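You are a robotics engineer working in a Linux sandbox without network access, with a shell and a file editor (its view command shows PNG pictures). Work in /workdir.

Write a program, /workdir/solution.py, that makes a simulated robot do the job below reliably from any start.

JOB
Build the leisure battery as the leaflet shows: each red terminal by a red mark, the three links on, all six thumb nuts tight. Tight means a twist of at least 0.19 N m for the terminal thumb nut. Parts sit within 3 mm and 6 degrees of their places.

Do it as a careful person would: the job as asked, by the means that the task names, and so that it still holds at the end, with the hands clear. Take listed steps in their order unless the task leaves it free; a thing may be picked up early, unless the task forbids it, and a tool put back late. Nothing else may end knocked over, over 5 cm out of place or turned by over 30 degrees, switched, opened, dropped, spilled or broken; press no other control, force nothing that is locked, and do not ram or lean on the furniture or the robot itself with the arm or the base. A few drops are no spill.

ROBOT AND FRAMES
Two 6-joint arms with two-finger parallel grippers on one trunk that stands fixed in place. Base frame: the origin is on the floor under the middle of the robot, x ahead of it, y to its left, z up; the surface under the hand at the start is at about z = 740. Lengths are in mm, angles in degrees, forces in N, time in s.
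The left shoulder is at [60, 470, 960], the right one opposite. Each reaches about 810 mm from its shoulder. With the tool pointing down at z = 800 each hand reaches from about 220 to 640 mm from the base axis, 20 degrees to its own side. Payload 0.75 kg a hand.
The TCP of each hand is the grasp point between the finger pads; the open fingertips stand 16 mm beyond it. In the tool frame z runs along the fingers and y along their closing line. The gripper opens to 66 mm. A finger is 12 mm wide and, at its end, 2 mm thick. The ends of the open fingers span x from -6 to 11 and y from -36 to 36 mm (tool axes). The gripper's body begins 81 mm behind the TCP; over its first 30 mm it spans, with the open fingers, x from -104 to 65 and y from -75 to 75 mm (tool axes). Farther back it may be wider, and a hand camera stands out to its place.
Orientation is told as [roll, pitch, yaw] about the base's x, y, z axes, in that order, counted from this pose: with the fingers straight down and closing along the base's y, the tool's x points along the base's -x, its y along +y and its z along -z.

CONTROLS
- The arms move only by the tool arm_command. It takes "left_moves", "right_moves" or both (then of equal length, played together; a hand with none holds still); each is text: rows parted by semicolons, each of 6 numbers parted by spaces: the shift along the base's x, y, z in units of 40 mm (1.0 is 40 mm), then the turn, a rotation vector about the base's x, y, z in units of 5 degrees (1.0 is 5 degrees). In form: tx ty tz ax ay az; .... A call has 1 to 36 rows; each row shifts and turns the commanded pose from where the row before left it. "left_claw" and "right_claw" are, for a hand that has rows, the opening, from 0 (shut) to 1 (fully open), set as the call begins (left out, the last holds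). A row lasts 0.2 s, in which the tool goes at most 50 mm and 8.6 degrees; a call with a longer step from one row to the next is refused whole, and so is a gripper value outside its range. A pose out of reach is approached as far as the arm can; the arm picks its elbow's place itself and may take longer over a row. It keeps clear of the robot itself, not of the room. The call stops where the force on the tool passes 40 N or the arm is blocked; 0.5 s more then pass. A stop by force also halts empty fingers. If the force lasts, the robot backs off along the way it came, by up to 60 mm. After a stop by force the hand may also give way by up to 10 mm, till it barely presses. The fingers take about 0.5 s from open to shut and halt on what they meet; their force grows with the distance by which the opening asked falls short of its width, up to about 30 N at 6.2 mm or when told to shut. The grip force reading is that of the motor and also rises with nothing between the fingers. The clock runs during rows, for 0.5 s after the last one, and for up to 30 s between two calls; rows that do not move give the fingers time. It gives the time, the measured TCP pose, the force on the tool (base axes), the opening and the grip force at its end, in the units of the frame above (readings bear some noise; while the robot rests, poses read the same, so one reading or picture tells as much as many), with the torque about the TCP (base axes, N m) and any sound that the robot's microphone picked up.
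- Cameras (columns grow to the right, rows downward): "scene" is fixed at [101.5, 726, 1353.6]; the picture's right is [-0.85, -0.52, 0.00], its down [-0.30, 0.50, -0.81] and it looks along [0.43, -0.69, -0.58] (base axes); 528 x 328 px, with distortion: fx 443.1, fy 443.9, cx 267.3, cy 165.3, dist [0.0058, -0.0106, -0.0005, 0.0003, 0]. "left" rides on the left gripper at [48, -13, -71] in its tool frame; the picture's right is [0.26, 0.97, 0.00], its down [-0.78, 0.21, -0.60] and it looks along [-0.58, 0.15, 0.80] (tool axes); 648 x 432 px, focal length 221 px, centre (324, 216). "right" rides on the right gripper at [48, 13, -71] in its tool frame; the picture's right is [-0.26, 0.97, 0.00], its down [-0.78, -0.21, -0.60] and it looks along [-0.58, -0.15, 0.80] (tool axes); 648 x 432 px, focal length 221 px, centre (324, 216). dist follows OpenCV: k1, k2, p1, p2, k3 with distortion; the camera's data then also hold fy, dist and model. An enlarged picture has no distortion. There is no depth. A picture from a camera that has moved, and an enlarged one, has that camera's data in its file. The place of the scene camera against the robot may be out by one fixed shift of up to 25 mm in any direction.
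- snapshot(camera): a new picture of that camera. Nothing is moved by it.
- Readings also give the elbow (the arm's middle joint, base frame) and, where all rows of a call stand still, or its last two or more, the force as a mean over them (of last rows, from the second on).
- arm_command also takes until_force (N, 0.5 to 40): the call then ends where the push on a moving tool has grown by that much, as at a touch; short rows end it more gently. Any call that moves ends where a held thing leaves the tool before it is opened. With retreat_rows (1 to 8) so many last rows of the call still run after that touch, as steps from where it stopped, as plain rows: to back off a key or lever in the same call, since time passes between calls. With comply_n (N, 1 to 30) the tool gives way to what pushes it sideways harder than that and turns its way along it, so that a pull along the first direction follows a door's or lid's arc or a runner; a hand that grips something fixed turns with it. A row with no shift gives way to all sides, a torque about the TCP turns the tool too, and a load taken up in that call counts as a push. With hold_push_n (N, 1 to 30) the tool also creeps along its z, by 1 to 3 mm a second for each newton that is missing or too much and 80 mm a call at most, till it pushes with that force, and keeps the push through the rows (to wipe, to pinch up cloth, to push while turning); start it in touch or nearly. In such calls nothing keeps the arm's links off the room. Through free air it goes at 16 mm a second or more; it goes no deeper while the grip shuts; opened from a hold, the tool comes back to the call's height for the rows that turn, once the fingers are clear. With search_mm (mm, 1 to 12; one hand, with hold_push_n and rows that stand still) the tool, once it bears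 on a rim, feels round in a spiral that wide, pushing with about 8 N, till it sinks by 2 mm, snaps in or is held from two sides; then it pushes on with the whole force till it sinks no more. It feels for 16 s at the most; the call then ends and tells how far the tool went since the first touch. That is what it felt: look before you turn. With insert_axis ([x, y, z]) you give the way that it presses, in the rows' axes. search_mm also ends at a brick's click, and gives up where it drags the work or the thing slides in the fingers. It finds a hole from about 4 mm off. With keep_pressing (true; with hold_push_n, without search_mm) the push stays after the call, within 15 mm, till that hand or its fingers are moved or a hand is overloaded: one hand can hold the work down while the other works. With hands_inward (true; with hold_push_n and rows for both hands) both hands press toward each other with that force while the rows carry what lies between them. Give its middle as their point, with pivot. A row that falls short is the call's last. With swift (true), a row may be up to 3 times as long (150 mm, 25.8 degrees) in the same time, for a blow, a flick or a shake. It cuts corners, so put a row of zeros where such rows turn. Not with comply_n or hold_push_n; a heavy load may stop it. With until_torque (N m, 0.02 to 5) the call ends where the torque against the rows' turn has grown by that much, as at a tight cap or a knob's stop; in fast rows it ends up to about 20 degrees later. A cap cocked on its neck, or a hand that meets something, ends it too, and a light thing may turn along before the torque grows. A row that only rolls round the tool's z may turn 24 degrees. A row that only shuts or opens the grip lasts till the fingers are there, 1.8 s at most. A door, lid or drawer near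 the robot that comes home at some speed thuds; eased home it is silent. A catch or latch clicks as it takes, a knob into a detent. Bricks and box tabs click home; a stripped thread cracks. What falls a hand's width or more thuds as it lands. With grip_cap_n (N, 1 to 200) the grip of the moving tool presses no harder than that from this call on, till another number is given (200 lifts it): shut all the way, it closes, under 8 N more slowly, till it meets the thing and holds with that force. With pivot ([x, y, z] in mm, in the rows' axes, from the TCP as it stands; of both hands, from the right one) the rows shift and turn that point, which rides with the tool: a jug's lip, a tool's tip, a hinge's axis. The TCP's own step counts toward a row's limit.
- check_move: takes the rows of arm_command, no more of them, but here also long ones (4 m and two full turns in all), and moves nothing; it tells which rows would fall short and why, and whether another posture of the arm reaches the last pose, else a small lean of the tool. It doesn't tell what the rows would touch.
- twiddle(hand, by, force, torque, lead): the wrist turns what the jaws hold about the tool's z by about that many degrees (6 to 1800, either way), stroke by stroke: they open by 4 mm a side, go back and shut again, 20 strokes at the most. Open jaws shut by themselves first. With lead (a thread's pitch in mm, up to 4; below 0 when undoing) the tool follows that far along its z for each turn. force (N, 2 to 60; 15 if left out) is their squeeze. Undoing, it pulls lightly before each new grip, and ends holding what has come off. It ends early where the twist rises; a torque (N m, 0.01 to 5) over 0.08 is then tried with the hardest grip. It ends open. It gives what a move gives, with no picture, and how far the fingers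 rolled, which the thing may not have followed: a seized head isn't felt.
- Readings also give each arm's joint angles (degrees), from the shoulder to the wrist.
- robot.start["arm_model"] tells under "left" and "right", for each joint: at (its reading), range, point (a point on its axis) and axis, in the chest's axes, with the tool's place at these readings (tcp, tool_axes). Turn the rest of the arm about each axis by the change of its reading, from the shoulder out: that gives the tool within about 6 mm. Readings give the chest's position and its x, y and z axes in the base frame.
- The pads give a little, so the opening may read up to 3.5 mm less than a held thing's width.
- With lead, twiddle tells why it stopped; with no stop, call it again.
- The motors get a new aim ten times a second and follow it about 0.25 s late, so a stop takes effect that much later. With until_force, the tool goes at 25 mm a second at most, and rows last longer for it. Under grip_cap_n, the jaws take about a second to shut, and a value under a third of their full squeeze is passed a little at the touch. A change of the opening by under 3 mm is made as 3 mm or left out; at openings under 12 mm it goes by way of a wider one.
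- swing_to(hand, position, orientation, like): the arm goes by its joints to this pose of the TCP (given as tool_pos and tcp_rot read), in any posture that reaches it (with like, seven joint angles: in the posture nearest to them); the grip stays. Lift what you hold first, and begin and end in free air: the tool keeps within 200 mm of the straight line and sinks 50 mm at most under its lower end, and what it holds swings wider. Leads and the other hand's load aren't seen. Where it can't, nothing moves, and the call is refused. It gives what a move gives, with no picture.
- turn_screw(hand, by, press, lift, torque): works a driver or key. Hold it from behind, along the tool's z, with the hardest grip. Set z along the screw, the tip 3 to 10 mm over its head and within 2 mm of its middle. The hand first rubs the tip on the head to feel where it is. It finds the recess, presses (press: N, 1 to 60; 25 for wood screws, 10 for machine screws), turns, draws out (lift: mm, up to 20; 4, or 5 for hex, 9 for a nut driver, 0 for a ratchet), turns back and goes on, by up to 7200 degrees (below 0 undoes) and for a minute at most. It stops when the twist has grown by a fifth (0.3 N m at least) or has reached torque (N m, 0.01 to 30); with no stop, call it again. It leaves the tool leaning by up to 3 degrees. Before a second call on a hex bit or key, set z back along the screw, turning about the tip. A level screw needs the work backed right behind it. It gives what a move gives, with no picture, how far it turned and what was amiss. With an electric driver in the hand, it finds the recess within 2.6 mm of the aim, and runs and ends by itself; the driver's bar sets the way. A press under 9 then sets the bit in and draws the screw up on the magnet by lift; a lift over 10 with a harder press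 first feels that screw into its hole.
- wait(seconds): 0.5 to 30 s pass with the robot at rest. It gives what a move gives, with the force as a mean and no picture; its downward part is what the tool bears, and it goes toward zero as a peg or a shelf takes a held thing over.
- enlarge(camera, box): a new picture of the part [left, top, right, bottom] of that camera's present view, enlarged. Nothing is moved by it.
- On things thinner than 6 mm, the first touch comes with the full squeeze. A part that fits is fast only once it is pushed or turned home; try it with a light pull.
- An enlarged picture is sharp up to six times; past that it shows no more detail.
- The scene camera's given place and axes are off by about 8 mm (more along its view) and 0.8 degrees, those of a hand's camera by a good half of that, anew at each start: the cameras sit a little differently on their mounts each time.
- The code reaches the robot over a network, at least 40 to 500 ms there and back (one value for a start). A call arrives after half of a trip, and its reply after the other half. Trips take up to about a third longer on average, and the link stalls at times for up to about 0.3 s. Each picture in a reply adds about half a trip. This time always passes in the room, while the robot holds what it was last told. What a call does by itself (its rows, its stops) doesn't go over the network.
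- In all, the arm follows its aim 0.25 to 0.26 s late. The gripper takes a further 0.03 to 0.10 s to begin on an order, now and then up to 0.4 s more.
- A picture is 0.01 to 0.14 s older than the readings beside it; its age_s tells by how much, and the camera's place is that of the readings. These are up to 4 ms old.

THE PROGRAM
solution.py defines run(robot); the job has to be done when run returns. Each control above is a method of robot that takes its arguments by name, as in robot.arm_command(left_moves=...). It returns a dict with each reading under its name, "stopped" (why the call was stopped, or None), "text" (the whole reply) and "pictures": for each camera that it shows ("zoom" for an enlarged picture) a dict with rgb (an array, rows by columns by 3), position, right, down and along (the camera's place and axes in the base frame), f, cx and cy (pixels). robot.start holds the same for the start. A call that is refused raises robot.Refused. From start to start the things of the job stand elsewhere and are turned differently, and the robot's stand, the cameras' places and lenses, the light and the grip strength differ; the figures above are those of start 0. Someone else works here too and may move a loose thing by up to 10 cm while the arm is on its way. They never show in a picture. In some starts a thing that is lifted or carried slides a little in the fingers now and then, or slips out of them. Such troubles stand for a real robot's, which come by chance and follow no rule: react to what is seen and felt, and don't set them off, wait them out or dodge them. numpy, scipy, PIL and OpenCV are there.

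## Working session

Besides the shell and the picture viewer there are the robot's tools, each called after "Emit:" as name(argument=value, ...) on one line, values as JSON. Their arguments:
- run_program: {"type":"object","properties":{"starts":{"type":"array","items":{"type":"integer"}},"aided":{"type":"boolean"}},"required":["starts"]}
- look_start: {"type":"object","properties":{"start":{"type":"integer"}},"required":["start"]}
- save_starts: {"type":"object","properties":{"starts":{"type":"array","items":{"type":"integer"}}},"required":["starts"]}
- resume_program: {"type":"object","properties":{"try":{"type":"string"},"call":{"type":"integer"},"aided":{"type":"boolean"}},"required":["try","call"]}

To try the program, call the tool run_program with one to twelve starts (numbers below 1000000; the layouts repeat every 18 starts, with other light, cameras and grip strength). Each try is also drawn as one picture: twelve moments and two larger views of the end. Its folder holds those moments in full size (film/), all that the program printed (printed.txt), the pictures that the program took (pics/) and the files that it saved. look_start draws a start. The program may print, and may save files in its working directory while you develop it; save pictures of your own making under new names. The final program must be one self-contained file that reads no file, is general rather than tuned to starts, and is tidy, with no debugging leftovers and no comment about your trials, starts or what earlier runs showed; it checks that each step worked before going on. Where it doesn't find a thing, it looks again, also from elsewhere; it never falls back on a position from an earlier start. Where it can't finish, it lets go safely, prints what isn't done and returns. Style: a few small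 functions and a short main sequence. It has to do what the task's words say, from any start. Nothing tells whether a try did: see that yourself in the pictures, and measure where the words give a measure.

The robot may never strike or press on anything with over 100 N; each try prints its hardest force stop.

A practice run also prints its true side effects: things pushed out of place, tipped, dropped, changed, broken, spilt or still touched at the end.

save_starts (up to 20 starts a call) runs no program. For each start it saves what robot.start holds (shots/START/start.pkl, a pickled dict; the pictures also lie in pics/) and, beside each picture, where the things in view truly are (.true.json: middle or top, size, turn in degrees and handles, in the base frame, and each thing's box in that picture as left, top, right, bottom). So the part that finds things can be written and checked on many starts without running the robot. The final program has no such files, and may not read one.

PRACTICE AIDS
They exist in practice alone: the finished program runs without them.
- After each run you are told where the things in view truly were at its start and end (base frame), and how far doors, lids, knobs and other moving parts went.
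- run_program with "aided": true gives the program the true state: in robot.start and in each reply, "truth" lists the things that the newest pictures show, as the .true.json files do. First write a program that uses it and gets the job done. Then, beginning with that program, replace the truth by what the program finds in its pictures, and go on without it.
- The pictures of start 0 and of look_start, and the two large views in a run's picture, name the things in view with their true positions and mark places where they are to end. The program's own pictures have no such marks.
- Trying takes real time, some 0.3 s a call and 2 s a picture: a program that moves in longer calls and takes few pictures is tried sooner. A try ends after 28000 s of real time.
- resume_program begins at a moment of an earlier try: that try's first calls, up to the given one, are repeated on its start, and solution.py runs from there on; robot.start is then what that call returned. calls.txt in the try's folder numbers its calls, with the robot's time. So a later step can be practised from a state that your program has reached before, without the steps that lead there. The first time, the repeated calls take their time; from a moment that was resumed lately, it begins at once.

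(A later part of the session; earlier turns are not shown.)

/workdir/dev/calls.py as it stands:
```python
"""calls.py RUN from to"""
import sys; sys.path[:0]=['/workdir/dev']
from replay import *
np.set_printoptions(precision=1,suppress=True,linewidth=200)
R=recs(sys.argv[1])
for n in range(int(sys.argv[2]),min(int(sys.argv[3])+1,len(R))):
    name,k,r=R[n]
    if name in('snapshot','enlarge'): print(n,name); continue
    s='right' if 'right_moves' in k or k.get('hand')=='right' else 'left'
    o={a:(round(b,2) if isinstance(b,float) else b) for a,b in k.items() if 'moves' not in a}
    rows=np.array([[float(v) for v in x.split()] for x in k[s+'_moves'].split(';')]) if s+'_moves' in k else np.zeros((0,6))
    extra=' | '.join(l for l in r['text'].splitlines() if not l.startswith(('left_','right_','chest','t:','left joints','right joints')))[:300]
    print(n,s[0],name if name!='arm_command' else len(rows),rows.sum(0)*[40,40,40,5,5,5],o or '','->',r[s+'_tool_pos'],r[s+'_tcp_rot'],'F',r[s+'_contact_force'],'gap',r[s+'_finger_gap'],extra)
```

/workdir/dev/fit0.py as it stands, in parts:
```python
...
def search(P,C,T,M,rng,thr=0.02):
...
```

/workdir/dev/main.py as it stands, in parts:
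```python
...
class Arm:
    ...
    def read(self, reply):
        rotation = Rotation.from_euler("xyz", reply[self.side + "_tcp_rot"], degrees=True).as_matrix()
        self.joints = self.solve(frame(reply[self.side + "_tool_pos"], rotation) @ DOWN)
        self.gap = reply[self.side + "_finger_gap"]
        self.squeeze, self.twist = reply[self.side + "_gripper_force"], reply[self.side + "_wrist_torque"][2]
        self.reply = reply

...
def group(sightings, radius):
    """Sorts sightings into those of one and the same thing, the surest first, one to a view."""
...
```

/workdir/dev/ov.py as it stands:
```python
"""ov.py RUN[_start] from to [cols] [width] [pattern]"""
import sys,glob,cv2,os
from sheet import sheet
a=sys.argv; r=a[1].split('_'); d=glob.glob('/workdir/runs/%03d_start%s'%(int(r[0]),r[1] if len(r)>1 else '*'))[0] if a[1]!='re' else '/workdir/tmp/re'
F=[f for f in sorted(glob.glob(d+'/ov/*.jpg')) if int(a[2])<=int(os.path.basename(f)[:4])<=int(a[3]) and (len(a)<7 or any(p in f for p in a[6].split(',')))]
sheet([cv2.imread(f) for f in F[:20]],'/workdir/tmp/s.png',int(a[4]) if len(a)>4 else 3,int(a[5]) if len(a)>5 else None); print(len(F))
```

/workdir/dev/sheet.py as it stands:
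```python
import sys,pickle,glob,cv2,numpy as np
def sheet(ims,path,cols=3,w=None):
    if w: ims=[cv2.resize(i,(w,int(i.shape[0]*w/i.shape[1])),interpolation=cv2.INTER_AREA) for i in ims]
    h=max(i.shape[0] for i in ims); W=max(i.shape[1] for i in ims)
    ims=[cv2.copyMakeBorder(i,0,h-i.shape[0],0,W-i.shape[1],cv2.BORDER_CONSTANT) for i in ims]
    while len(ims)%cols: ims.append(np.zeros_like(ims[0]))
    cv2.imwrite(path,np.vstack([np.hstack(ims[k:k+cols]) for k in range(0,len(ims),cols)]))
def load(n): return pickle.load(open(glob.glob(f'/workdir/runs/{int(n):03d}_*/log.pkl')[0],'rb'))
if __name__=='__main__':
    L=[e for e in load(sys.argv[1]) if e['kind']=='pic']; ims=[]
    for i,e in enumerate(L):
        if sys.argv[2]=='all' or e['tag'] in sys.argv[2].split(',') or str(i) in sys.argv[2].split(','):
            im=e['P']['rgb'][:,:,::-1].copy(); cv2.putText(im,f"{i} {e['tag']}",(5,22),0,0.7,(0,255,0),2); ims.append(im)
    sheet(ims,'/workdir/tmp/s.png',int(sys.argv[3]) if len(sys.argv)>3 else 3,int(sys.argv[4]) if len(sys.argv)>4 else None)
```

```bash
cd /workdir; python3 dev/ov.py 38_102 505 518 2 640 compare; cp tmp/s.png tmp/s1.png; python3 dev/ov.py 38_103 755 1035 3 480 compare,put; sed -n 405,425p runs/038_start102/dbg.txt | cut -c1-160; sed -n 470,484p runs/038_start103/dbg.txt | cut -c1-160;  sed -n 497,511p runs/038_start103/dbg.txt | cut -c1-160
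```

```text
1
11
498 reach left [-0.8  0.   4.2] [-0.3 -0.2 -0.1] [ 0.1  0.5  0.2 -0.2 -0.3  0.2]
499 compare 0.93 44 0.81 138 err [-0.   0.1 14.8] [ 0.2 -0.4 -0.1] case [-0.   1.3 -0.2] hold [ 1.2  0.1 28.9]
500 reach left [-0.9 -0.   0.7] [ 0.1 -0.2 -0.1] [-0.   0.   0.1  0.2 -0.  -0.2]
501 compare 0.96 45 0.83 140 err [-0.1  0.3 15.6] [-0.7 -0.4  0.1] case [ 0.  -0.7  0.2] hold [ 0.9  0.3 29.2]
502 lower [ 1.8  0.1 15.2] [ 4.8 -3.5 -1.1]
503 lower [ 0.7  0.5 13.2] [ 1.2 -1.1  0.6]
504 lower [-0.4  0.7 10.5] [-1.   1.5  7.5]
505 lower [-1.1 -0.8  7. ] [-1.4  1.4  7.5]
506 lower [-1.1 -0.4  6.8] [-3.7  3.7 14.2]
507 lower [-0.3  0.2  5.7] [-6.4  5.1 16.9]
508 lower [0.7 0.5 4.3] [-5.1  4.7 17.2]
509 lower [1.  0.6 3.8] [-5.7  5.2 17.5]
510 lower [0.9 0.5 3.3] [-2.9  2.7 19. ]
511 lower [0.2 0.6 1.5] [-4.3  2.5 17.7]
512 lower [ 0.9  0.9 -0.4] [-2.6  2.2 18.4]
513 lower [ 1.1  1.  -1.9] [-2.3  1.4 18.5]
514 lower [ 1.2  0.8 -2.4] [-1.6  2.1 20.2]
515 lower [ 1.2  0.9 -2.4] [-1.9  1.9 24. ]
516 lower [ 1.5  1.  -2.6] [-4.1  3.6 29.6]
517 compare 0.32 44 0.81 121 err [-1.7  0.6 -4.1] [0.5 2.6 0.7] case [0.4 0.9 0.2] hold [-1.5 -0.8 30.3]
517 TROUBLE 6 the nut is not as it should be
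646 reach left [ 0.4 -0.4 -3.4] [ 0.3  0.2 -0. ] [-0.1 -0.4 -0.1  0.2  0.2 -0.2]
647 compare 0.94 47 0.79 175 err [-0.4  0.9 19.9] [ 0.7  0.7 -0. ] case [ 0.3 -0.1  0.1] hold [ 3.6 -0.2 30.3]
648 lower [-0.  -1.  15.1] [-4.7  3.3 -1.6]
649 lower [ 0.8  1.8 13.1] [-2.7  1.3  0.1]
650 lower [-1.1  0.1 10.4] [ 1.1 -1.3  1.2]
651 lower [-0.1  0.3  8.5] [ 2.6 -0.8  2.3]
652 lower [-0.2  0.6  7.4] [-1.4  0.1  5.6]
653 lower [-0.2  0.6  7.3] [ 0.3 -0.1  7.9]
654 lower [-0.3  0.8  7.2] [-3.6  2.   9.9]
655 lower [-0.2  0.6  6.3] [-4.1  2.9 12. ]
656 compare 0.94 47 0.80 152 err [-0.3 -0.1  7.6] [-0.6 -0.4 -0.2] case [ 0.3 -0.7  0.1] hold [ 3.6 -0.2 29.3]
657 reach left [-0.1 -1.3 11.5] [-0.8 -1.  -0.1] [ 0.4  1.6 -0.2 -0.4 -0.2  0.4]
658 reach left [-2.8 -1.7  5.1] [ 0.2 -0.9 -0.9] [ 0.1  0.5  0.3  0.6  0.  -1. ]
659 STOP left [420.3 248.5 894.2] stopped in row 3 (left hand): the held thing left the tool; the commanded pose is now the 
659 TROUBLE 4 the nut slipped out of the fingers
741 put 0.98 47 [1.1 0.8 0.4] 0.41
745 fetch nut 4.75 [276. -48.]
749 reach left [-1.  -1.2  2.3] [0.4 0.1 0.1] [ 0.   0.6 -0.7 -0.4  0.2  0.3]
750 locate nut 1.00 60 [-2.9 -2.7  1.5] [ 0.2 -0.2]
751 reach left [1.8 1.8 0.7] [-0.2  0.4 -0.5] [ 0.1 -0.1  0.3  0.2  0.2 -0.5]
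752 reach left [-2.9  0.  -2.1] [ 0.3 -0.7  0.4] [ 0.1 -0.1 -0.3 -0.2 -0.4  0.5]
753 locate nut 1.00 60 [-0.   0.1  0.5] [-0.  -0.1]
754 reach left [-0.   0.  -1.6] [-0.1 -0.1 -0.4] [-0.  -0.2  0.1  0.1  0.  -0.5]
755 grasp nut 23.50 25.40 [-0.1 -0.1 -1.3]
758 reach left [-0.7 -0.1  0.5] [ 0.1 -0.1  0.6] [-0.  -0.   0.1  0.1 -0.   0.5]
759 compare 0.91 46 0.81 191 err [ 2.9 -3.2 30.8] [ 0.   0.4 -0.6] case [ 3.9 -1.9 -2.4] hold [ 2.  -0.2 30.7]
760 reach left [ 1.5  0.1 -5.7] [ 0.1  0.6 -0.5] [-0.  -0.6 -0.2 -0.1  0.3 -0.5]
761 reach left [ 2.3 -0.1 -1.7] [0.2 0.4 0.2] [-0.1 -0.1 -0.2  0.1 -0.1  0.1]
762 compare 0.54 46 0.81 186 err [-4.3  1.8 15.6] [-0.   2.8 -0.1] case [ 0.  -0.2  0.1] hold [ 4.  -3.4 33. ]
762 TROUBLE 4 the nut is not as it should be
```

View /workdir/tmp/s1.png

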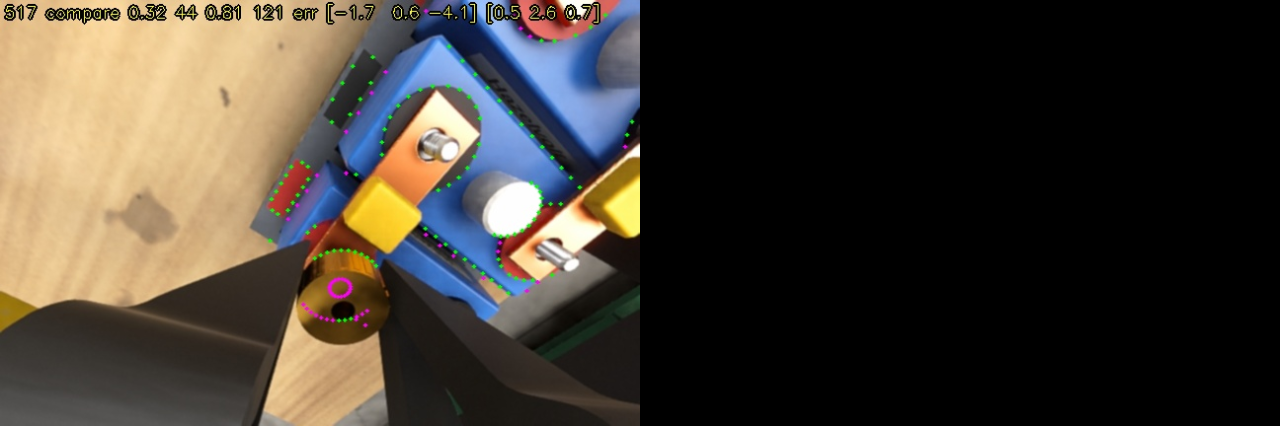

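View /workdir/tmp/s.png

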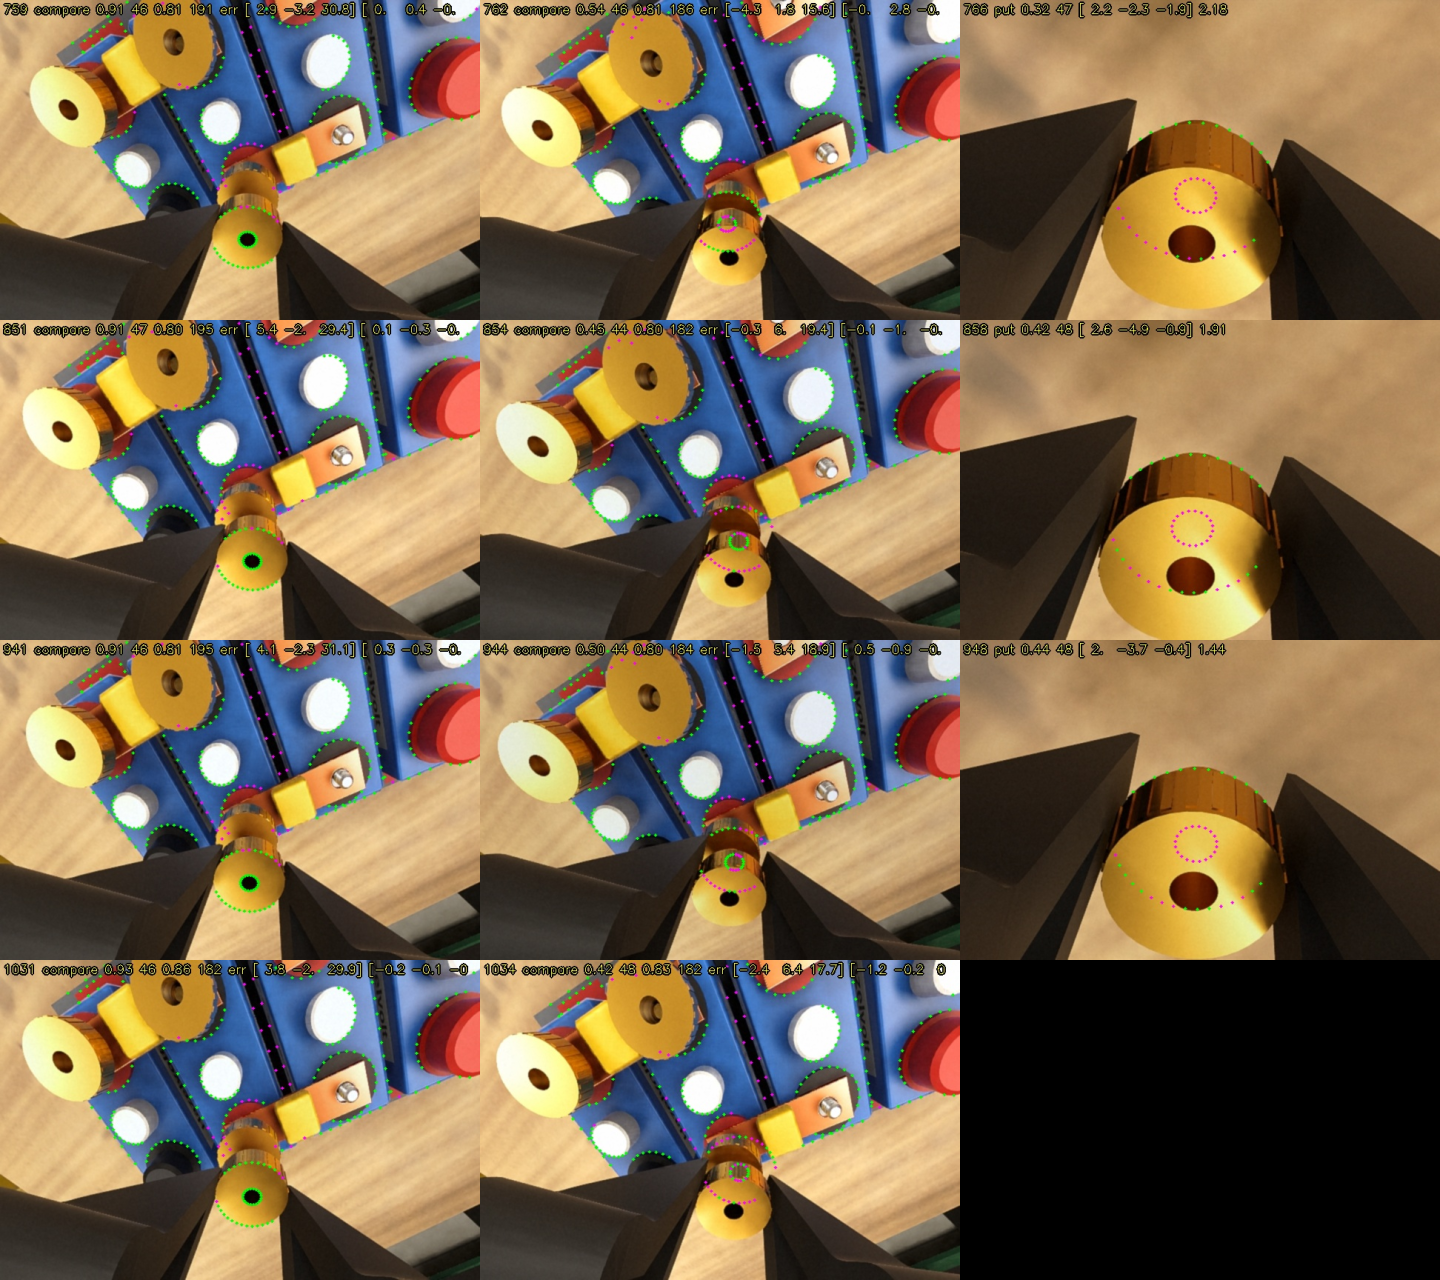

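```bash
cd /workdir; sed -n 440,462p runs/038_start109/dbg.txt | cut -c1-160; echo; sed -n 500,560p runs/038_start109/dbg.txt | cut -c1-160;  echo; sed -n 438,450p runs/038_start110/dbg.txt | cut -c1-160; sed -n 515,529p runs/038_start110/dbg.txt | cut -c1-160; cat dev/tr.py
```

```text
579 reach left [-0.4 -0.6  4.5] [ 0.1 -0.3 -0.4] [-0.   0.4  0.1  0.2 -0.4 -0.5]
580 compare 0.91 45 0.80 177 err [-1.8  0.2 15.4] [0.1 0.1 0.4] case [-0.   0.1 -0. ] hold [ 2.1  0.1 29.4]
581 reach left [-0.5 -0.4 -0.4] [-0.1  0.1  0.4] [ 0.1 -0.1  0.1 -0.1 -0.   0.6]
582 compare 0.93 44 0.80 178 err [-1.6  0.7 16.9] [ 0.5  0.4 -0.5] case [-0.2 -0.3  0.2] hold [ 2.5  0.  29. ]
583 lower [-1.  -0.2 14.7] [-4.1  2.6 -1. ]
584 lower [-0.1 -0.4 10.8] [ 1.2 -0.8  1.7]
585 lower [0.3 0.2 9.5] [ 0.5 -0.7  1.3]
586 lower [-0.2  0.1  7.5] [-1.5  1.3  2.9]
587 lower [-0.2  0.   7.5] [-1.7  1.5  4.9]
588 lower [-0.1 -0.3  7.2] [-1.9  2.6 10.7]
589 lower [-0.2 -0.4  7.2] [-3.3  1.8 12.7]
590 compare 0.96 45 0.86 176 err [-0.5  1.2  7.5] [ 0.1  0.3 -0. ] case [ 0.2 -0.1  0.2] hold [ 2.5  0.  29. ]
591 reach left [-1.9  2.  10.2] [-0.4 -0.6  0.1] [-0.1  0.7  0.9 -0.1 -0.8  0. ]
592 reach left [-2.8  2.8  8.2] [-0.6 -1.   0.1] [-0.1  0.6  0.6 -0.1 -0.   0.1]
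593 reach left [-1.1  3.2  5.5] [-0.4 -0.9  0.3] [-0.3  0.6  0.   0.   0.4 -0. ]
594 compare 0.91 46 0.74 172 err [-0.6  1.7  9.3] [-1.7 -0.5 -0.9] case [ 1.2 -3.1  1.4] hold [ 3.2 -0.6 31.3]
595 reach left [ 2.8 -2.5 10.9] [-0.3 -0.3 -0.1] [ 0.2  1.7 -0.7 -0.1 -0.5  0.1]
596 reach left [ 1.6 -2.1 11. ] [-0.3 -0.6 -0.1] [ 0.1  1.7 -0.7 -0.  -0.3  0. ]
597 compare 0.93 46 0.82 174 err [-0.8  1.4  8. ] [0.3 0.9 0.2] case [-1.3  2.7 -1. ] hold [ 3.2 -0.7 31.3]
598 lower [-0.6  2.   9.8] [  8.4  -7.7 -14.1]
599 lower [-0.8  3.1 10.8] [  1.4  -2.9 -21.4]
600 STOP left [475.7 179.2 892.4] stopped in row 3 (left hand): the held thing left the tool; the commanded pose is now the 
600 TROUBLE 4 the nut slipped out of the fingers

714 reach left [  4.   -1.4 -13.6] [ 0.7  0.7 -0. ] [-0.2 -0.9 -1.1  0.5  1.2 -0.4]
715 reach left [  4.9  -1.6 -13.3] [ 0.2  1.9 -0.1] [ 0.2 -1.4 -0.1 -0.4 -0.3  0.2]
716 compare 0.98 42 0.80 148 err [-4.3  3.5 30. ] [1.8 2.  0.2] case [0.4 0.  0.5] hold [-1.2 -0.1 15. ]
717 lower [-1.2 -3.7 29.7] [-3.5  2.9 19. ]
718 lower [-0.9 -2.5 29.5] [ 6.7 -4.9 25.2]
719 lower [-0.8 -1.9 29.4] [ 6.2 -4.5 28. ]
720 compare 0.93 41 0.78 153 err [-3.3  3.2 30.5] [ 1.2  0.3 -0. ] case [-0.4  0.1 -0.1] hold [-0.6 -0.  14.5]
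721 reach left [ 3.3 -0.7 -9.9] [ 0.3  0.9 -0.1] [-0.1 -0.8 -0.6  0.1  0.4 -0.2]
722 STOP left [476.9 166.8 878.5] stopped in row 3 (left hand): the force on the tool passed its limit at 47 N (the readings
722 reach left [  3.4  -0.6 -10.3] [0.3 0.9 0. ] [-0.1 -0.8 -0.7  0.1  0.5 -0.1]
723 compare 0.88 41 0.77 153 err [-3.4  3.5 31.1] [ 1.1  1.  -0. ] case [-0.1 -0.   0.2] hold [-0.2  0.  14.1]
724 reach left [  4.7  -1.4 -14.7] [ 0.6  1.6 -0.3] [-0.1 -1.4 -0.4  0.1  0.2 -0.4]
725 reach left [  5.6  -1.6 -14.3] [0.2 1.9 0.1] [ 0.1 -1.3 -0.5 -0.4 -0.1  0.4]
726 compare 0.93 41 0.80 152 err [-4.7  4.2 30.9] [ 1.1  1.6 -0.2] case [ 0.1 -0.  -0.1] hold [-0.4 -0.1 14.3]
727 lower [-1.6 -4.3 30.3] [-1.9  1.  19.5]
728 lower [ 0.3  0.3 30.7] [ 8.9 -7.6 13.8]
729 lower [ 0.3 -0.3 30.6] [-3.8  2.8 23.9]
730 compare 1.00 42 0.83 156 err [-2.2  1.8 30.3] [-0.2 -1.5 -0.1] case [ 0.9 -0.2 -0.3] hold [-0.6  0.1 14.5]
731 reach left [  1.7  -0.6 -10. ] [0.3 0.7 0.1] [-0.  -1.  -0.3  0.1  0.5  0.1]
732 STOP left [472.1 169.8 878.3] stopped in row 3 (left hand): the force on the tool passed its limit at 41 N (the readings
732 reach left [  2.4  -0.6 -10.3] [0.4 1.  0.1] [-0.1 -1.1 -0.1  0.1  0.1  0. ]
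733 compare 0.98 41 0.83 156 err [-3.   2.6 30.8] [ 0.7  0.9 -0.1] case [-0.1 -0.1 -0. ] hold [-0.5  0.1 14.4]
734 reach left [  4.9  -1.8 -14.3] [0.5 1.5 0.2] [-0.  -1.3 -0.6  0.1  0.3  0.1]
735 reach left [  5.5  -2.  -14.2] [ 0.6  1.7 -0.3] [ 0.  -1.3 -0.6  0.   0.1 -0.3]
736 compare 0.95 41 0.83 150 err [-4.8  4.1 30.7] [1.1 1.9 0.2] case [ 0.2 -0.  -0. ] hold [-0.5  0.  14.4]
737 lower [-1.3 -4.3 30.2] [-1.2  1.2 19.7]
738 lower [-0.   0.1 30.6] [ 1.5 -0.8 26.8]
739 STOP left [471.3 170.4 878.3] stopped in row 3 (left hand): the force on the tool passed its limit at 40 N (the readings
740 compare 0.98 41 0.83 156 err [-0.4  1.3 31.8] [ 2.1 -3.7  0.1] case [-0.5  0.1 -0.1] hold [-1.   0.8 13.2]
741 reach left [  3.8  -1.2 -12.3] [0.6 1.1 0.2] [-0.2 -1.1 -0.6  0.3  0.5 -0. ]
742 reach left [  5.3  -2.  -12. ] [ 0.4  1.6 -0.2] [-0.  -1.1 -0.5 -0.1 -0.1 -0.1]
743 reach left [  5.3  -2.1 -11.9] [ 0.3  1.6 -0.3] [ 0.  -1.  -0.6 -0.2 -0.  -0.1]
744 compare 0.98 41 0.83 149 err [-3.7  4.8 32.6] [2.1 0.2 0.1] case [ 0.6 -0.   0.1] hold [-0.9  1.3 13.1]
745 STOP left [475.4 165.5 879.4] stopped in row 3 (left hand): the force on the tool passed its limit at 40 N (the readings
745 reach left [  7.   -2.2 -16.3] [1.  1.6 0.1] [-0.4 -1.3 -1.   0.6  0.5 -0.3]
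746 compare 1.00 41 0.89 152 err [-4.9  5.7 33. ] [ 1.   1.6 -0.4] case [-0.3 -0.2  0.3] hold [-0.9  1.4 13.1]
747 lower [ 1.1  1.  33.2] [-3.2  2.7 -0.8]
748 lower [-0.5 -2.4 33.3] [-1.1  1.7  0.7]
749 lower [-0.4 -0.9 32.9] [ 1.7 -0.7  4.2]
750 compare 0.95 41 0.83 159 err [-2.3  2.  33.7] [ 0.3  0.8 -0.2] case [ 0.2  0.2 -0.3] hold [-0.4  1.1 12.7]
751 reach left [  2.5  -2.1 -12.8] [ 0.3  1.1 -0.1] [ 0.  -1.2 -0.4 -0.1  0.6  0.1]
752 reach left [ 9.1  5.  -9. ] [0.3 2.2 0.5] [-0.8 -0.8 -0.3 -0.2 -1.1 -0.1]
753 reach left [ 7.7  5.4 -9.2] [0.5 1.3 1. ] [-1.  -0.5 -0.8  0.2  0.1  0.1]
754 compare 1.00 39 0.87 144 err [-0.9 13.8 33.3] [-3.4  0.5 -1.7] case [-0.4  0.1  0.2] hold [2.1 1.  8.6]
755 reach left [ 12.2   4.9 -15.9] [-0.1  2.2  0.3] [-0.7 -1.1 -1.3 -0.7  0.3  0.1]
756 STOP left [470.8 161.6 874.5] stopped in row 3 (left hand): the force on the tool passed its limit at 42 N (the readings
756 reach left [ 12.7   5.8 -16.1] [-0.   2.2  0.4] [-0.9 -1.1 -1.4 -0.6  0.3 -0. ]
757 compare 0.93 40 0.87 123 err [-1.2 12.8 33.3] [-0.5  0.5 -0.9] case [ 0.1 -0.4 -0.8] hold [1.  1.  8.9]
758 lower [-1.3 -1.9 35.5] [ 5.2 -3.9 -2.5]
759 lower [ 0.8  1.6 33.1] [0.1 0.7 0.2]
760 lower [-0.6 -0.4 30.2] [-0.6  0.2  0. ]
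761 lower [-0.6  0.6 26.3] [-0.3  0.4  0.6]
762 lower [ 1.3 -1.5 26. ] [ 1.3 -0.5  0.6]
763 lower [-1.   0.6 24.5] [-2.4  2.5  2.6]
764 lower [-0.4 -0.1 24.1] [-0.7  0.3  4. ]
765 lower [ 1.1 -0.9 23.9] [-1.6  0.9  5.1]
766 lower [ 0.5 -2.5 24. ] [-1.5  2.   8.7]
767 compare 0.97 40 0.86 145 err [-3.8  1.  24.4] [-0.4  0.5  0.1] case [ 0.2 -0.2  0.3] hold [1.1 0.7 8.5]
768 reach left [ 4.2 -3.  -3.2] [ 0.2  0.8 -0.3] [ 0.2 -0.  -0.7 -0.1 -0.1  0. ]
769 reach left [ 0.3 -2.  -3.6] [0.5 0.3 0.2] [ 0.1 -0.5  0.2  0.4 -0.1  0. ]
770 compare 0.97 40 0.88 147 err [-2.5 -0.6 23.9] [-0.6  0.6 -0.1] case [-0.2 -0.   0. ] hold [0.7 0.6 8.7]

549 compare 0.98 60 0.78 176 err [-1.3 -0.5  0.1] [-1.2  0.1  0. ] case [ 1.2 -0.2  2.6] hold [-1.6  0.8 63.2]
549 DONE 5 749.00
549 carry nut right 15.00 [ 612.1 -167. ] [396.  36.]
551 reach right [1.3 0.6 0.1] [ 0.1 -0.1  0.3] [ 0.1 -0.5  1.2 -0.1 -0.8  0.4]
552 locate nut 0.98 60 [-2.   3.  -0.5] [ 0.1 -0.4]
553 reach right [ 1.  -0.4  1.9] [-0.   0.6 -0.2] [-0.   0.6 -0.9 -0.   0.9 -0.2]
554 locate nut 0.93 60 [-0.1  0.  -0.2] [ 0.3 -0.5]
555 reach right [-3.5 -0.6 -2.5] [ 0.1 -0.6 -0.3] [-0.  -0.1 -0.4  0.  -0.1 -0.3]
556 reach right [3.2 0.4 2.9] [-0.2  0.6  0.4] [-0.   0.2  0.2  0.1  0.2  0.3]
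557 reach right [-7.2 -1.4 -3.5] [ 0.2 -1.1 -0.2] [-0.   0.3 -1.4 -0.1 -0.  -0.2]
558 reach right [5.3 1.1 5.3] [-0.4  0.6 -0.1] [-0.1  0.2  0.8  0.4 -0.3 -0.4]
558 grasp nut 43.50 0.00 [5.1 1.  5.3]
558 TROUBLE 5 the fingers missed the nut
683 snug [21. 27. 35. 37.] 23.60
683 RESULT tight 6.02
686 compare 1.00 60 0.74 198 err [ 0.4 -1.1  2.3] [-0.5  0.9  0.3] case [ 0.   0.5 -0.2] hold [-1.2  1.  60.6]
686 DONE 4 982.40
686 carry nut right 0.00 [ 441.7 -322. ] [300. -36.]
688 reach right [-0.2  0.7 -0.9] [ 0.1  0.1 -0.2] [ 0.2 -0.2  0.1 -0.2  0.   0.1]
689 locate nut 0.93 60 [ 0.6 -2.5  0.1] [0.3 0.1]
690 reach right [ 2.  -1.3  2.3] [-0.5 -0.   0.2] [-0.5  0.4 -0.1  0.6  0.  -0.8]
691 reach right [-0.9  1.   0.8] [0.2 0.3 0.2] [ 0.3  0.2 -0.1 -0.5  0.1  0.8]
692 locate nut 0.92 60 [-0.6  0.2 -0.1] [ 0.2 -0. ]
693 reach right [-3.2  0.  -2.2] [ 0.2 -0.4 -0. ] [ 0.2 -0.2 -0.3  0.1  0.   0.1]
694 reach right [ 0.1 -0.4  0.9] [-0.  -0.2 -0. ] [-0.1  0.1  0.1  0.2 -0.3 -0.3]
695 grasp nut 23.80 31.40 [ 0.7 -0.1  1.4]
697 STOP right [ 378.3 -189.5  783.9] stopped in row 6 (right hand): the held thing left the tool; the commanded pose is now the
697 TROUBLE 4 the nut slipped out of the fingers
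"""tr.py RUN from to name : true place of the named things over the calls"""
import sys; sys.path[:0]=['/workdir/dev']
from replay import *
R=recs(sys.argv[1]); last=None
for n in range(int(sys.argv[2]),int(sys.argv[3])+1):
    T=[(t['centre'],t['yaw'],t['tilt']) for t in R[n][2].get('truth',[]) if sys.argv[4] in t['name']]
    if T!=last: print(n,R[n][0],R[n][2].get('t'),T); last=T
```

```bash
cd /workdir; python3 - <<'E'
import glob,re,numpy as np
out=[]
for f in sorted(glob.glob('runs/03[5-8]_start*/dbg.txt')):
    L=open(f).read().split('\n'); mode=None
    for i,l in enumerate(L):
        w=l.split()
        if len(w)>2 and w[1]=='fetch': mode=w[2]
        if len(w)>2 and w[1]=='compare' and mode=='nut' and ' lower ' in L[i-1]:
            e=[float(v) for v in re.search(r'err \[(.*?)\]',l).group(1).split()]
            lo=[[float(v) for v in g.split()] for g in re.findall(r'\[(.*?)\]',L[i-1])]
            out.append((e[2],np.hypot(*e[:2]),lo[0][2],lo[1][2],float(w[2]),f[5:17],w[0]))
out.sort()
print(len(out))
for o in out[:6]+out[-14:]: print('%.1f xy %.1f hand %.1f F %.0f share %.2f %s %s'%o)
print(np.percentile([o[0] for o in out],[10,50,90]),np.percentile([o[2] for o in out],[10,50,90]),np.percentile([o[3] for o in out],[10,50,90]))
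E
```

```text
68
-4.1 xy 1.8 hand -2.6 F 30 share 0.32 038_start102 517
-2.7 xy 6.9 hand -3.4 F 19 share 0.38 038_start102 779
2.0 xy 6.4 hand -3.0 F 18 share 0.41 038_start102 941
5.8 xy 0.4 hand 6.7 F 17 share 0.94 038_start106 1011
5.9 xy 0.2 hand 6.5 F 15 share 0.98 038_start106 650
6.0 xy 0.2 hand 5.1 F 17 share 0.91 038_start109 997
8.2 xy 1.1 hand 7.4 F 18 share 0.91 038_start104 364
8.7 xy 2.0 hand 8.5 F 14 share 0.87 038_start111 475
9.0 xy 1.9 hand 6.8 F 14 share 0.95 038_start109 368
9.3 xy 1.8 hand 6.7 F 13 share 0.93 038_start102 497
9.6 xy 1.8 hand 9.4 F 10 share 0.93 038_start109 472
9.6 xy 1.9 hand 7.5 F 13 share 0.93 038_start111 463
12.0 xy 2.8 hand 12.2 F 6 share 0.98 038_start111 360
12.6 xy 4.2 hand 10.5 F 11 share 0.93 038_start102 664
22.3 xy 3.3 hand 22.0 F 34 share 0.97 038_start109 777
24.4 xy 3.9 hand 24.0 F 9 share 0.97 038_start109 767
26.9 xy 1.1 hand 20.7 F 28 share 0.95 038_start109 711
30.3 xy 2.8 hand 30.6 F 24 share 1.00 038_start109 730
30.5 xy 4.6 hand 29.4 F 28 share 0.93 038_start109 720
33.7 xy 3.0 hand 32.9 F 4 share 0.95 038_start109 750
[ 6.    7.   12.18] [ 4.91  6.5  11.01] [10.24 14.45 18.43]
```

```bash
cd /workdir; grep -E "held thing left" runs/0[2-3]*/dbg.txt | cut -c1-110; ls runs | tr '\n' ' '; cat dev/replay.py
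```

```text
runs/029_start2/dbg.txt:184 STOP left [325.5 301.7 931.4] stopped in row 4 (left hand): the held thing left th
runs/029_start2/dbg.txt:225 STOP left [334.6 304.3 870.4] stopped in row 3 (left hand): the held thing left th
runs/029_start4/dbg.txt:49 STOP left [363.6 429.2 871.1] stopped in row 3 (left hand): the held thing left the
runs/038_start100/dbg.txt:67 STOP left [351.9 424.1 871.3] stopped in row 4 (left hand): the held thing left t
runs/038_start100/dbg.txt:304 STOP left [243.  452.9 788.3] stopped in row 3 (left hand): the held thing left 
runs/038_start103/dbg.txt:659 STOP left [420.3 248.5 894.2] stopped in row 3 (left hand): the held thing left 
runs/038_start103/dbg.txt:949 STOP left [284.6 -61.9 775.5] stopped in row 3 (left hand): the held thing left 
runs/038_start105/dbg.txt:108 STOP left [432.8 331.5 967. ] stopped in row 10 (left hand): the held thing left
runs/038_start105/dbg.txt:787 STOP left [511.5 251.6 955.4] stopped in row 5 (left hand): the held thing left 
runs/038_start109/dbg.txt:600 STOP left [475.7 179.2 892.4] stopped in row 3 (left hand): the held thing left 
runs/038_start110/dbg.txt:697 STOP right [ 378.3 -189.5  783.9] stopped in row 6 (right hand): the held thing 
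runs/038_start110/dbg.txt:894 STOP left [428.1 212.  876.9] stopped in row 16 (left hand): the held thing left
002_start0 003_start0 004_start12 005_start0 006_start0 007_start0 008_start0 009_start0 010_start1 010_start6 011_start11 011_start12 011_start13 011_start15 011_start3 011_start5 011_start7 012_start5 013_start5 014_start5 015_start5 016_start5 017_start5 018_start5 019_start5 020_start5 021_start5 022_start5 023_start5 024_start5 025_start5 026_start5 027_start0 027_start1 027_start11 027_start12 027_start15 027_start3 028_start11 029_start11 029_start14 029_start17 029_start2 029_start4 029_start5 029_start7 030_start17 031_start17 032_start11 033_start7 034_start7 035_start4 036_start4 037_start4 038_start100 038_start101 038_start102 038_start103 038_start104 038_start105 038_start106 038_start107 038_start108 038_start109 038_start110 038_start111 039_start101 040_start101 041_start101 """offline replay of a tap.pkl: replay.py RUN[_start] -> runs solution.run on the recorded replies"""
import sys,glob,pickle,os,numpy as np
sys.path[:0]=['/workdir/dev','/workdir']
from tap import unpack
class End(BaseException): pass
class Refused(Exception): pass
def rdir(r):
    r=str(r).split('_'); return glob.glob('/workdir/runs/%03d_start%s'%(int(r[0]),r[1] if len(r)>1 else '*'))[0]
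def recs(r):
    out=[]
    with open(rdir(r)+'/tap.pkl','rb') as f:
        while True:
            try: out.append(pickle.load(f))
            except (EOFError,pickle.UnpicklingError): return [o for o in out if o[0]!='note']
class Replay:
    Refused=Refused
    def __init__(s,r,until=None):
        s.R=recs(r); s.start=unpack(s.R[0][2]); s.n=0; s.until=until or len(s.R)-1; s.last=s.start
    def note(s,**k): pass
    def __getattr__(s,name):
        def f(**k):
            if s.n>=s.until or s.R[s.n+1][0]!=name: raise End(s.n,name)
            s.n+=1; s.last=unpack(s.R[s.n][2]); return s.last
        return f
def setup(r,until=None,d='/workdir/tmp/re'):
    import dbg,shutil
    shutil.rmtree(d,ignore_errors=True); os.makedirs(d); dbg.STATE.update(dir=d,f=None)
    robot=dbg.STATE['tap']=Replay(r,until); return robot
```

```bash
cd /workdir; grep -nE "TROUBLE|STOP|grasp|survey|locate|gather|raised" runs/038_start100/dbg.txt | cut -c1-330
```

```text
1:28 survey 1 16 case 481 90 -93; link cell 263 201 5; link cell 280 50 18; nut 340 -263 2; nut 228 -164 2; minus cell 343 429 162; link 385 -104 103; nut 461 -109 2; nut 309 -319 2; nut 424 -175 2; link 548 -131 107; plus cell 378 281 103; link 316 -89 8; nut 598 -313 2; [ 0.2 -0.1  0.1 -1.1  0.  -1.3] [-0.5 -0.2  0.   0.9  0.6
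2:28 gather case left 2.70 4.80 [-18. 138.] 1
5:31 locate plus cell 0.98 130 [-1.4 -0.2  0.1] [0.3 0.2]
7:33 locate plus cell 0.98 116 [-0.2  0.2 -0. ] [-0. -0.]
10:36 grasp plus cell 15.50 33.00 [-0.5 -0.6  0.2]
14:47 locate case 0.99 150 [1.  0.5 0.2] [-0.4 -0.1]
16:49 locate case 0.97 129 [ 0.1 -0.2 -0.1] [0. 0.]
20:53 grasp case 4.20 32.40 [ 0.1 -0.5 -2. ]
22:57 locate case 0.95 134 [0.3 1.1 0.3] [ 0. -0.]
25:60 locate minus cell 0.93 139 [-0.3  0.1 -0.4] [ 0.2 -0.1]
28:63 locate minus cell 0.94 124 [ 0.2  0.  -0. ] [-0.  0.]
31:66 grasp minus cell 15.50 33.40 [-0.3  0.5 -2.4]
32:67 STOP left [351.9 424.1 871.3] stopped in row 4 (left hand): the held thing left the tool; the commanded pose is now the 
33:67 TROUBLE 13 the minus cell slipped out of the fingers
34:135 survey 2 40 case 461 221 -95; link cell 279 50 18; link cell 263 201 6; nut 461 -109 -0; nut 424 -175 0; nut 340 -263 0; nut 309 -318 2; link 385 -104 103; nut 228 -164 0; nut 598 -313 -0; link 316 -88 7; plus cell 346 277 165; lying cell 286 441 163; link 548 -131 107; [ 0.2 -0.1  0.1 -1.1  0.  -1.3] [-0.5 -0.2  0.   0.9
36:138 locate lying cell 0.84 70 [0.1 0.3 1.4] [ 0.1 -0.9]
39:141 locate lying cell 0.91 70 [-0.3 -0.1  0.2] [ 0.2 -0.3]
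47:149 grasp lying cell 21.10 0.10 [ -1.4   0.4 -52.9]
48:149 TROUBLE 13 the fingers missed the lying cell
49:179 survey 3 16 case 461 221 -95; link cell 280 50 18; link cell 263 202 6; nut 340 -263 -0; nut 228 -164 -0; nut 461 -109 0; nut 308 -318 -0; link 385 -104 102; lying cell 286 442 163; plus cell 346 277 165; nut 425 -175 0; nut 598 -313 -0; link 317 -89 9; link 548 -131 106; [ 0.2 -0.1  0.1 -1.1  0.  -1.3] [-0.5 -0.2  0.   0
51:182 locate lying cell 0.84 70 [-0.  -0.2  1.4] [ 0.2 -0.9]
54:185 locate lying cell 0.90 70 [0.1 0.5 0. ] [-0.1 -0.4]
62:193 grasp lying cell 21.10 0.20 [ -2.6  -0.5 -54.3]
63:193 TROUBLE 13 the fingers missed the lying cell
64:223 survey 4 16 case 461 221 -95; link cell 263 202 6; link cell 280 50 18; nut 340 -263 0; link 385 -104 104; nut 309 -318 0; nut 424 -175 0; nut 228 -164 0; nut 461 -109 0; lying cell 286 442 163; link 316 -89 8; nut 597 -313 -0; link 548 -131 105; plus cell 346 277 165; [ 0.2 -0.1  0.1 -1.1  0.  -1.3] [-0.5 -0.2  0.   0.9 
66:226 locate lying cell 1.00 52 [-3.2  0.9  2.3] [ 1.3 -0.5]
68:228 locate lying cell 1.00 24 [-2.8  0.1  1.4] [ 0.6 -0.1]
69:228 TROUBLE 13 the lying cell is not where it was
70:258 survey 5 16 case 461 221 -95; link cell 263 201 6; link cell 280 50 18; nut 340 -264 0; nut 461 -110 -0; nut 424 -175 -0; nut 228 -164 0; lying cell 286 442 163; nut 309 -319 0; link 385 -104 104; link 317 -89 9; link 548 -132 107; nut 598 -313 -0; plus cell 346 277 165; [ 0.2 -0.1  0.1 -1.1  0.  -1.3] [-0.5 -0.2  0.   0.
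72:261 locate lying cell 1.00 52 [-3.7  0.6  2.4] [ 1.4 -0.4]
74:263 locate lying cell 1.00 24 [-2.8 -0.1  1.7] [ 0.7 -0.2]
75:263 TROUBLE 13 the lying cell is not where it was
76:293 survey 6 16 case 461 222 -95; link cell 263 202 6; link cell 280 50 18; nut 341 -264 -0; nut 229 -164 0; nut 309 -319 -0; nut 461 -109 -0; link 385 -104 103; nut 425 -175 -0; lying cell 286 442 163; link 548 -131 106; link 317 -89 8; nut 598 -313 -0; plus cell 346 277 165; [ 0.2 -0.1  0.1 -1.1  0.  -1.3] [-0.5 -0.2  0.   
78:296 locate lying cell 1.00 52 [-3.2  0.1  2.5] [ 1.4 -0.5]
80:298 locate lying cell 1.00 25 [-2.7  0.1  1.4] [ 0.6 -0.1]
84:302 grasp lying cell 15.50 33.40 [ 0.  -0.3 -1.5]
85:304 STOP left [243.  452.9 788.3] stopped in row 3 (left hand): the held thing left the tool; the commanded pose is now the 
86:304 raised 12.40 0.00 [45.1  0.2 48.3] [-0.1  0.6  1.1]
87:336 survey 7 16 case 461 221 -95; link cell 263 202 6; link cell 279 50 18; nut 340 -263 -0; link 385 -104 104; nut 309 -319 -1; nut 228 -164 0; link 317 -89 8; nut 425 -175 -0; nut 461 -109 1; nut 598 -313 0; lying cell 285 442 163; plus cell 346 277 165; link 549 -131 106; [ 0.2 -0.1  0.1 -1.1  0.  -1.3] [-0.5 -0.2  0.   0.
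89:339 locate lying cell 0.98 51 [-3.4  0.4  2.5] [ 1.4 -0.4]
91:341 locate lying cell 1.00 24 [-2.9 -0.3  1.8] [ 0.7 -0.1]
92:341 TROUBLE 13 the lying cell is not where it was
```

```bash
cd /workdir; sed -n 35,48p runs/038_start100/dbg.txt | cut -c1-200; sed -n 76,87p runs/038_start100/dbg.txt | cut -c1-200;  python3 dev/calls.py 38_100 141 149 2>/dev/null | cut -c1-420; python3 dev/ov.py 38_100 135 300 3 480 locate,0135_map; grep -B6 -A6 "894 STOP" runs/038_start110/dbg.txt | cut -c1-200
```

```text
137 reach left [ 0.8  0.9 -5.4] [-0.2  0.2  0. ] [-0.  -1.4 -0.4 -0.5  1.6  0.4]
138 locate lying cell 0.84 70 [0.1 0.3 1.4] [ 0.1 -0.9]
139 reach left [ -0.4   1.4 -23.2] [-1.   0.6 -1.7] [ 0.8 -6.8 -1.  -1.8  7.4  0.7]
140 reach left [ -0.6   1.5 -23.1] [-1.   0.6 -1.7] [ 0.8 -6.8 -0.9 -1.8  7.3  0.7]
141 locate lying cell 0.91 70 [-0.3 -0.1  0.2] [ 0.2 -0.3]
142 reach left [ -0.7   0.5 -54.6] [-1.2  0.9 -0.8] [  1.5 -16.7  -1.7  -2.2  17.7   2.5]
143 reach left [ -0.8   0.5 -54.6] [-1.2  0.9 -0.8] [  1.5 -16.7  -1.7  -2.2  17.7   2.5]
144 reach left [ -0.9   0.6 -54.5] [-1.2  0.8 -0.8] [  1.5 -16.6  -1.7  -2.2  17.8   2.4]
145 reach left [ -0.9   0.4 -54.3] [-1.2  0.8 -0.8] [  1.5 -16.5  -1.7  -2.2  17.7   2.4]
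147 reach left [ -3.    1.2 -53. ] [-1.2  0.7 -1. ] [  1.4 -16.4  -1.3  -2.3  17.2   2.3]
148 reach left [ -3.1   1.2 -53. ] [-1.2  0.7 -1. ] [  1.4 -16.4  -1.2  -2.3  17.2   2.3]
149 reach left [ -3.2   1.2 -52.9] [-1.2  0.7 -1. ] [  1.4 -16.4  -1.2  -2.3  17.2   2.3]
149 grasp lying cell 21.10 0.10 [ -1.4   0.4 -52.9]
149 TROUBLE 13 the fingers missed the lying cell
293 survey 6 16 case 461 222 -95; link cell 263 202 6; link cell 280 50 18; nut 341 -264 -0; nut 229 -164 0; nut 309 -319 -0; nut 461 -109 -0; link 385 -104 103; nut 425 -175 -0; lying cell 286 442 16
295 reach left [-0.5 -1.4  1. ] [-0.2 -0.1 -0.2] [-0.7  0.2  0.1  0.3 -0.5 -1.1]
296 locate lying cell 1.00 52 [-3.2  0.1  2.5] [ 1.4 -0.5]
297 reach left [-0.2  1.1 -0.7] [ 0.1 -0.2  0.6] [ 0.4 -0.2  0.  -0.2  0.   1.2]
298 locate lying cell 1.00 25 [-2.7  0.1  1.4] [ 0.6 -0.1]
299 reach left [ 2.2 -0.5 -1.5] [-0.2  0.2 -0. ] [-0.3 -0.7  0.3  0.7  0.4 -1. ]
300 reach left [-1.3  0.2  0.1] [ 0.3 -0.1 -0.3] [ 0.3  0.2 -0.2 -0.9  0.   0.9]
301 reach left [-0.2 -0.1 -1.4] [-0.2 -0.5  0. ] [-0.2 -0.6  0.4  0.3 -0.3 -0.4]
302 grasp lying cell 15.50 33.40 [ 0.  -0.3 -1.5]
304 STOP left [243.  452.9 788.3] stopped in row 3 (left hand): the held thing left the tool; the commanded pose is now the 
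304 raised 12.40 0.00 [45.1  0.2 48.3] [-0.1  0.6  1.1]
336 survey 7 16 case 461 221 -95; link cell 263 202 6; link cell 279 50 18; nut 340 -263 -0; link 385 -104 104; nut 309 -319 -1; nut 228 -164 0; link 317 -89 8; nut 425 -175 -0; nut 461 -109 1; nut 59
141 enlarge
142 l 7 [  0.4  -2.8 -54.9   0.6   0.5  -1.3]  -> [233.1, 458.0, 827.7] [-0.4, 0.1, 161.4] F [-0.2, 0.2, 1.8] gap 21.1 left hand out of reach, approached as far as the arm can: row 1 (row 1: the arm would meet the robot's body; short by 9.0 mm and 0.0 degrees)
143 l 7 [  0.5  -2.8 -54.8   0.6   0.5  -1.3]  -> [233.0, 458.0, 827.7] [-0.4, 0.1, 161.4] F [0.2, 0.0, 2.5] gap 21.1 left hand out of reach, approached as far as the arm can: row 1 (row 1: the arm would meet the robot's body; short by 9.0 mm and 0.0 degrees)
144 l 7 [  0.6  -2.8 -54.8   0.6   0.5  -1.3]  -> [232.9, 458.0, 827.6] [-0.4, 0.0, 161.4] F [-0.4, -0.3, 1.4] gap 21.1 left hand out of reach, approached as far as the arm can: row 1 (row 1: the arm would meet the robot's body; short by 9.0 mm and 0.0 degrees)
145 l 7 [  0.7  -2.8 -54.7   0.5   0.4  -1.3]  -> [233.0, 458.1, 827.4] [-0.4, 0.0, 161.4] F [-0.1, 0.4, 1.4] gap 21.1 left hand out of reach, approached as far as the arm can: row 1 (row 1: the arm would meet the robot's body; short by 9.0 mm and 0.0 degrees)
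146 l 2 [0. 0. 0. 0. 0. 0.] {'left_claw': 0.33} -> [232.9, 458.1, 827.3] [-0.4, 0.0, 161.4] F [-0.8, -0.2, 0.5] gap 21.1 
147 l 15 [  3.4  -2.9 -54.3   0.5   0.3  -1.3]  -> [232.8, 457.9, 826.1] [-0.3, -0.1, 161.6] F [-0.9, 0.5, 2.3] gap 21.1 left hand out of reach, approached as far as the arm can: row 2 (row 2: the arm would meet the robot's body; short by 4.0 mm and 0.0 degrees)
148 l 15 [  2.7  -2.7 -53.4   0.6   0.3  -1.5]  -> [232.7, 457.9, 826.1] [-0.3, -0.1, 161.6] F [-0.7, 1.2, 0.7] gap 21.1 left hand out of reach, approached as far as the arm can: row 1 (row 1: the arm would meet the robot's body; short by 4.0 mm and 0.0 degrees)
149 l 15 [  3.1  -2.7 -53.3   0.6   0.3  -1.5]  -> [232.6, 457.9, 826.0] [-0.3, -0.1, 161.6] F [0.3, 1.8, 2.6] gap 21.1 left hand out of reach, approached as far as the arm can: row 1 (row 1: the arm would meet the robot's body; short by 4.0 mm and 0.0 degrees)
11
885 RESULT nut 1 [-0.   0.3  7.1]
886 stroke 0 6.00 0.92 23.50 0.02 [ 1.6 -1.6 35.9]
889 compare 0.97 60 0.87 191 err [-0.3  0.6  6.1] [ 0.5  1.  -0.1] case [-0.8  0.   0.2] hold [ 1.  -2.9 42.9]
891 reach left [1.2 1.7 0.2] [-0.2  0.1 -0.5] [-0.2  0.1 -0.1 -0.2 -0.  -0.6]
892 reach left [-0.6 -1.4  1.9] [ 0.2 -0.1  0.4] [ 0.1  0.1  0.2  0.2 -0.3  0.4]
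893 reach left [-1.1  0.8 -1.7] [-0.2 -0.4 -0.1] [-0.  -0.1 -0.3 -0.1  0.8 -0.1]
894 STOP left [428.1 212.  876.9] stopped in row 16 (left hand): the held thing left the tool; the commanded pose is now the
894 stroke 1 6.15 1.77 0.00 -0.01 [ 0.3 -0.1 43.4]
894 snug [] 0.00
897 compare 0.98 60 0.90 182 err [-0.3  0.5  5.6] [ 0.5  1.  -0.1] case [-1.3  0.1  0.1] hold [ 1.  -2.6 38.6]
899 reach left [-1.1  2.   1.9] [0.1 0.  0.1] [-0.2 -0.1  0.6  0.1 -0.5 -0.2]
900 reach left [-2.1 -1.3  1.5] [-0.3 -0.4  0. ] [ 0.3  0.2  0.1 -0.2  0.3  0.5]
901 reach left [ 2.1 -0.2 -1.5] [0.4 0.5 0. ] [-0.2 -0.1 -0.1  0.3 -0.4 -0.3]
```

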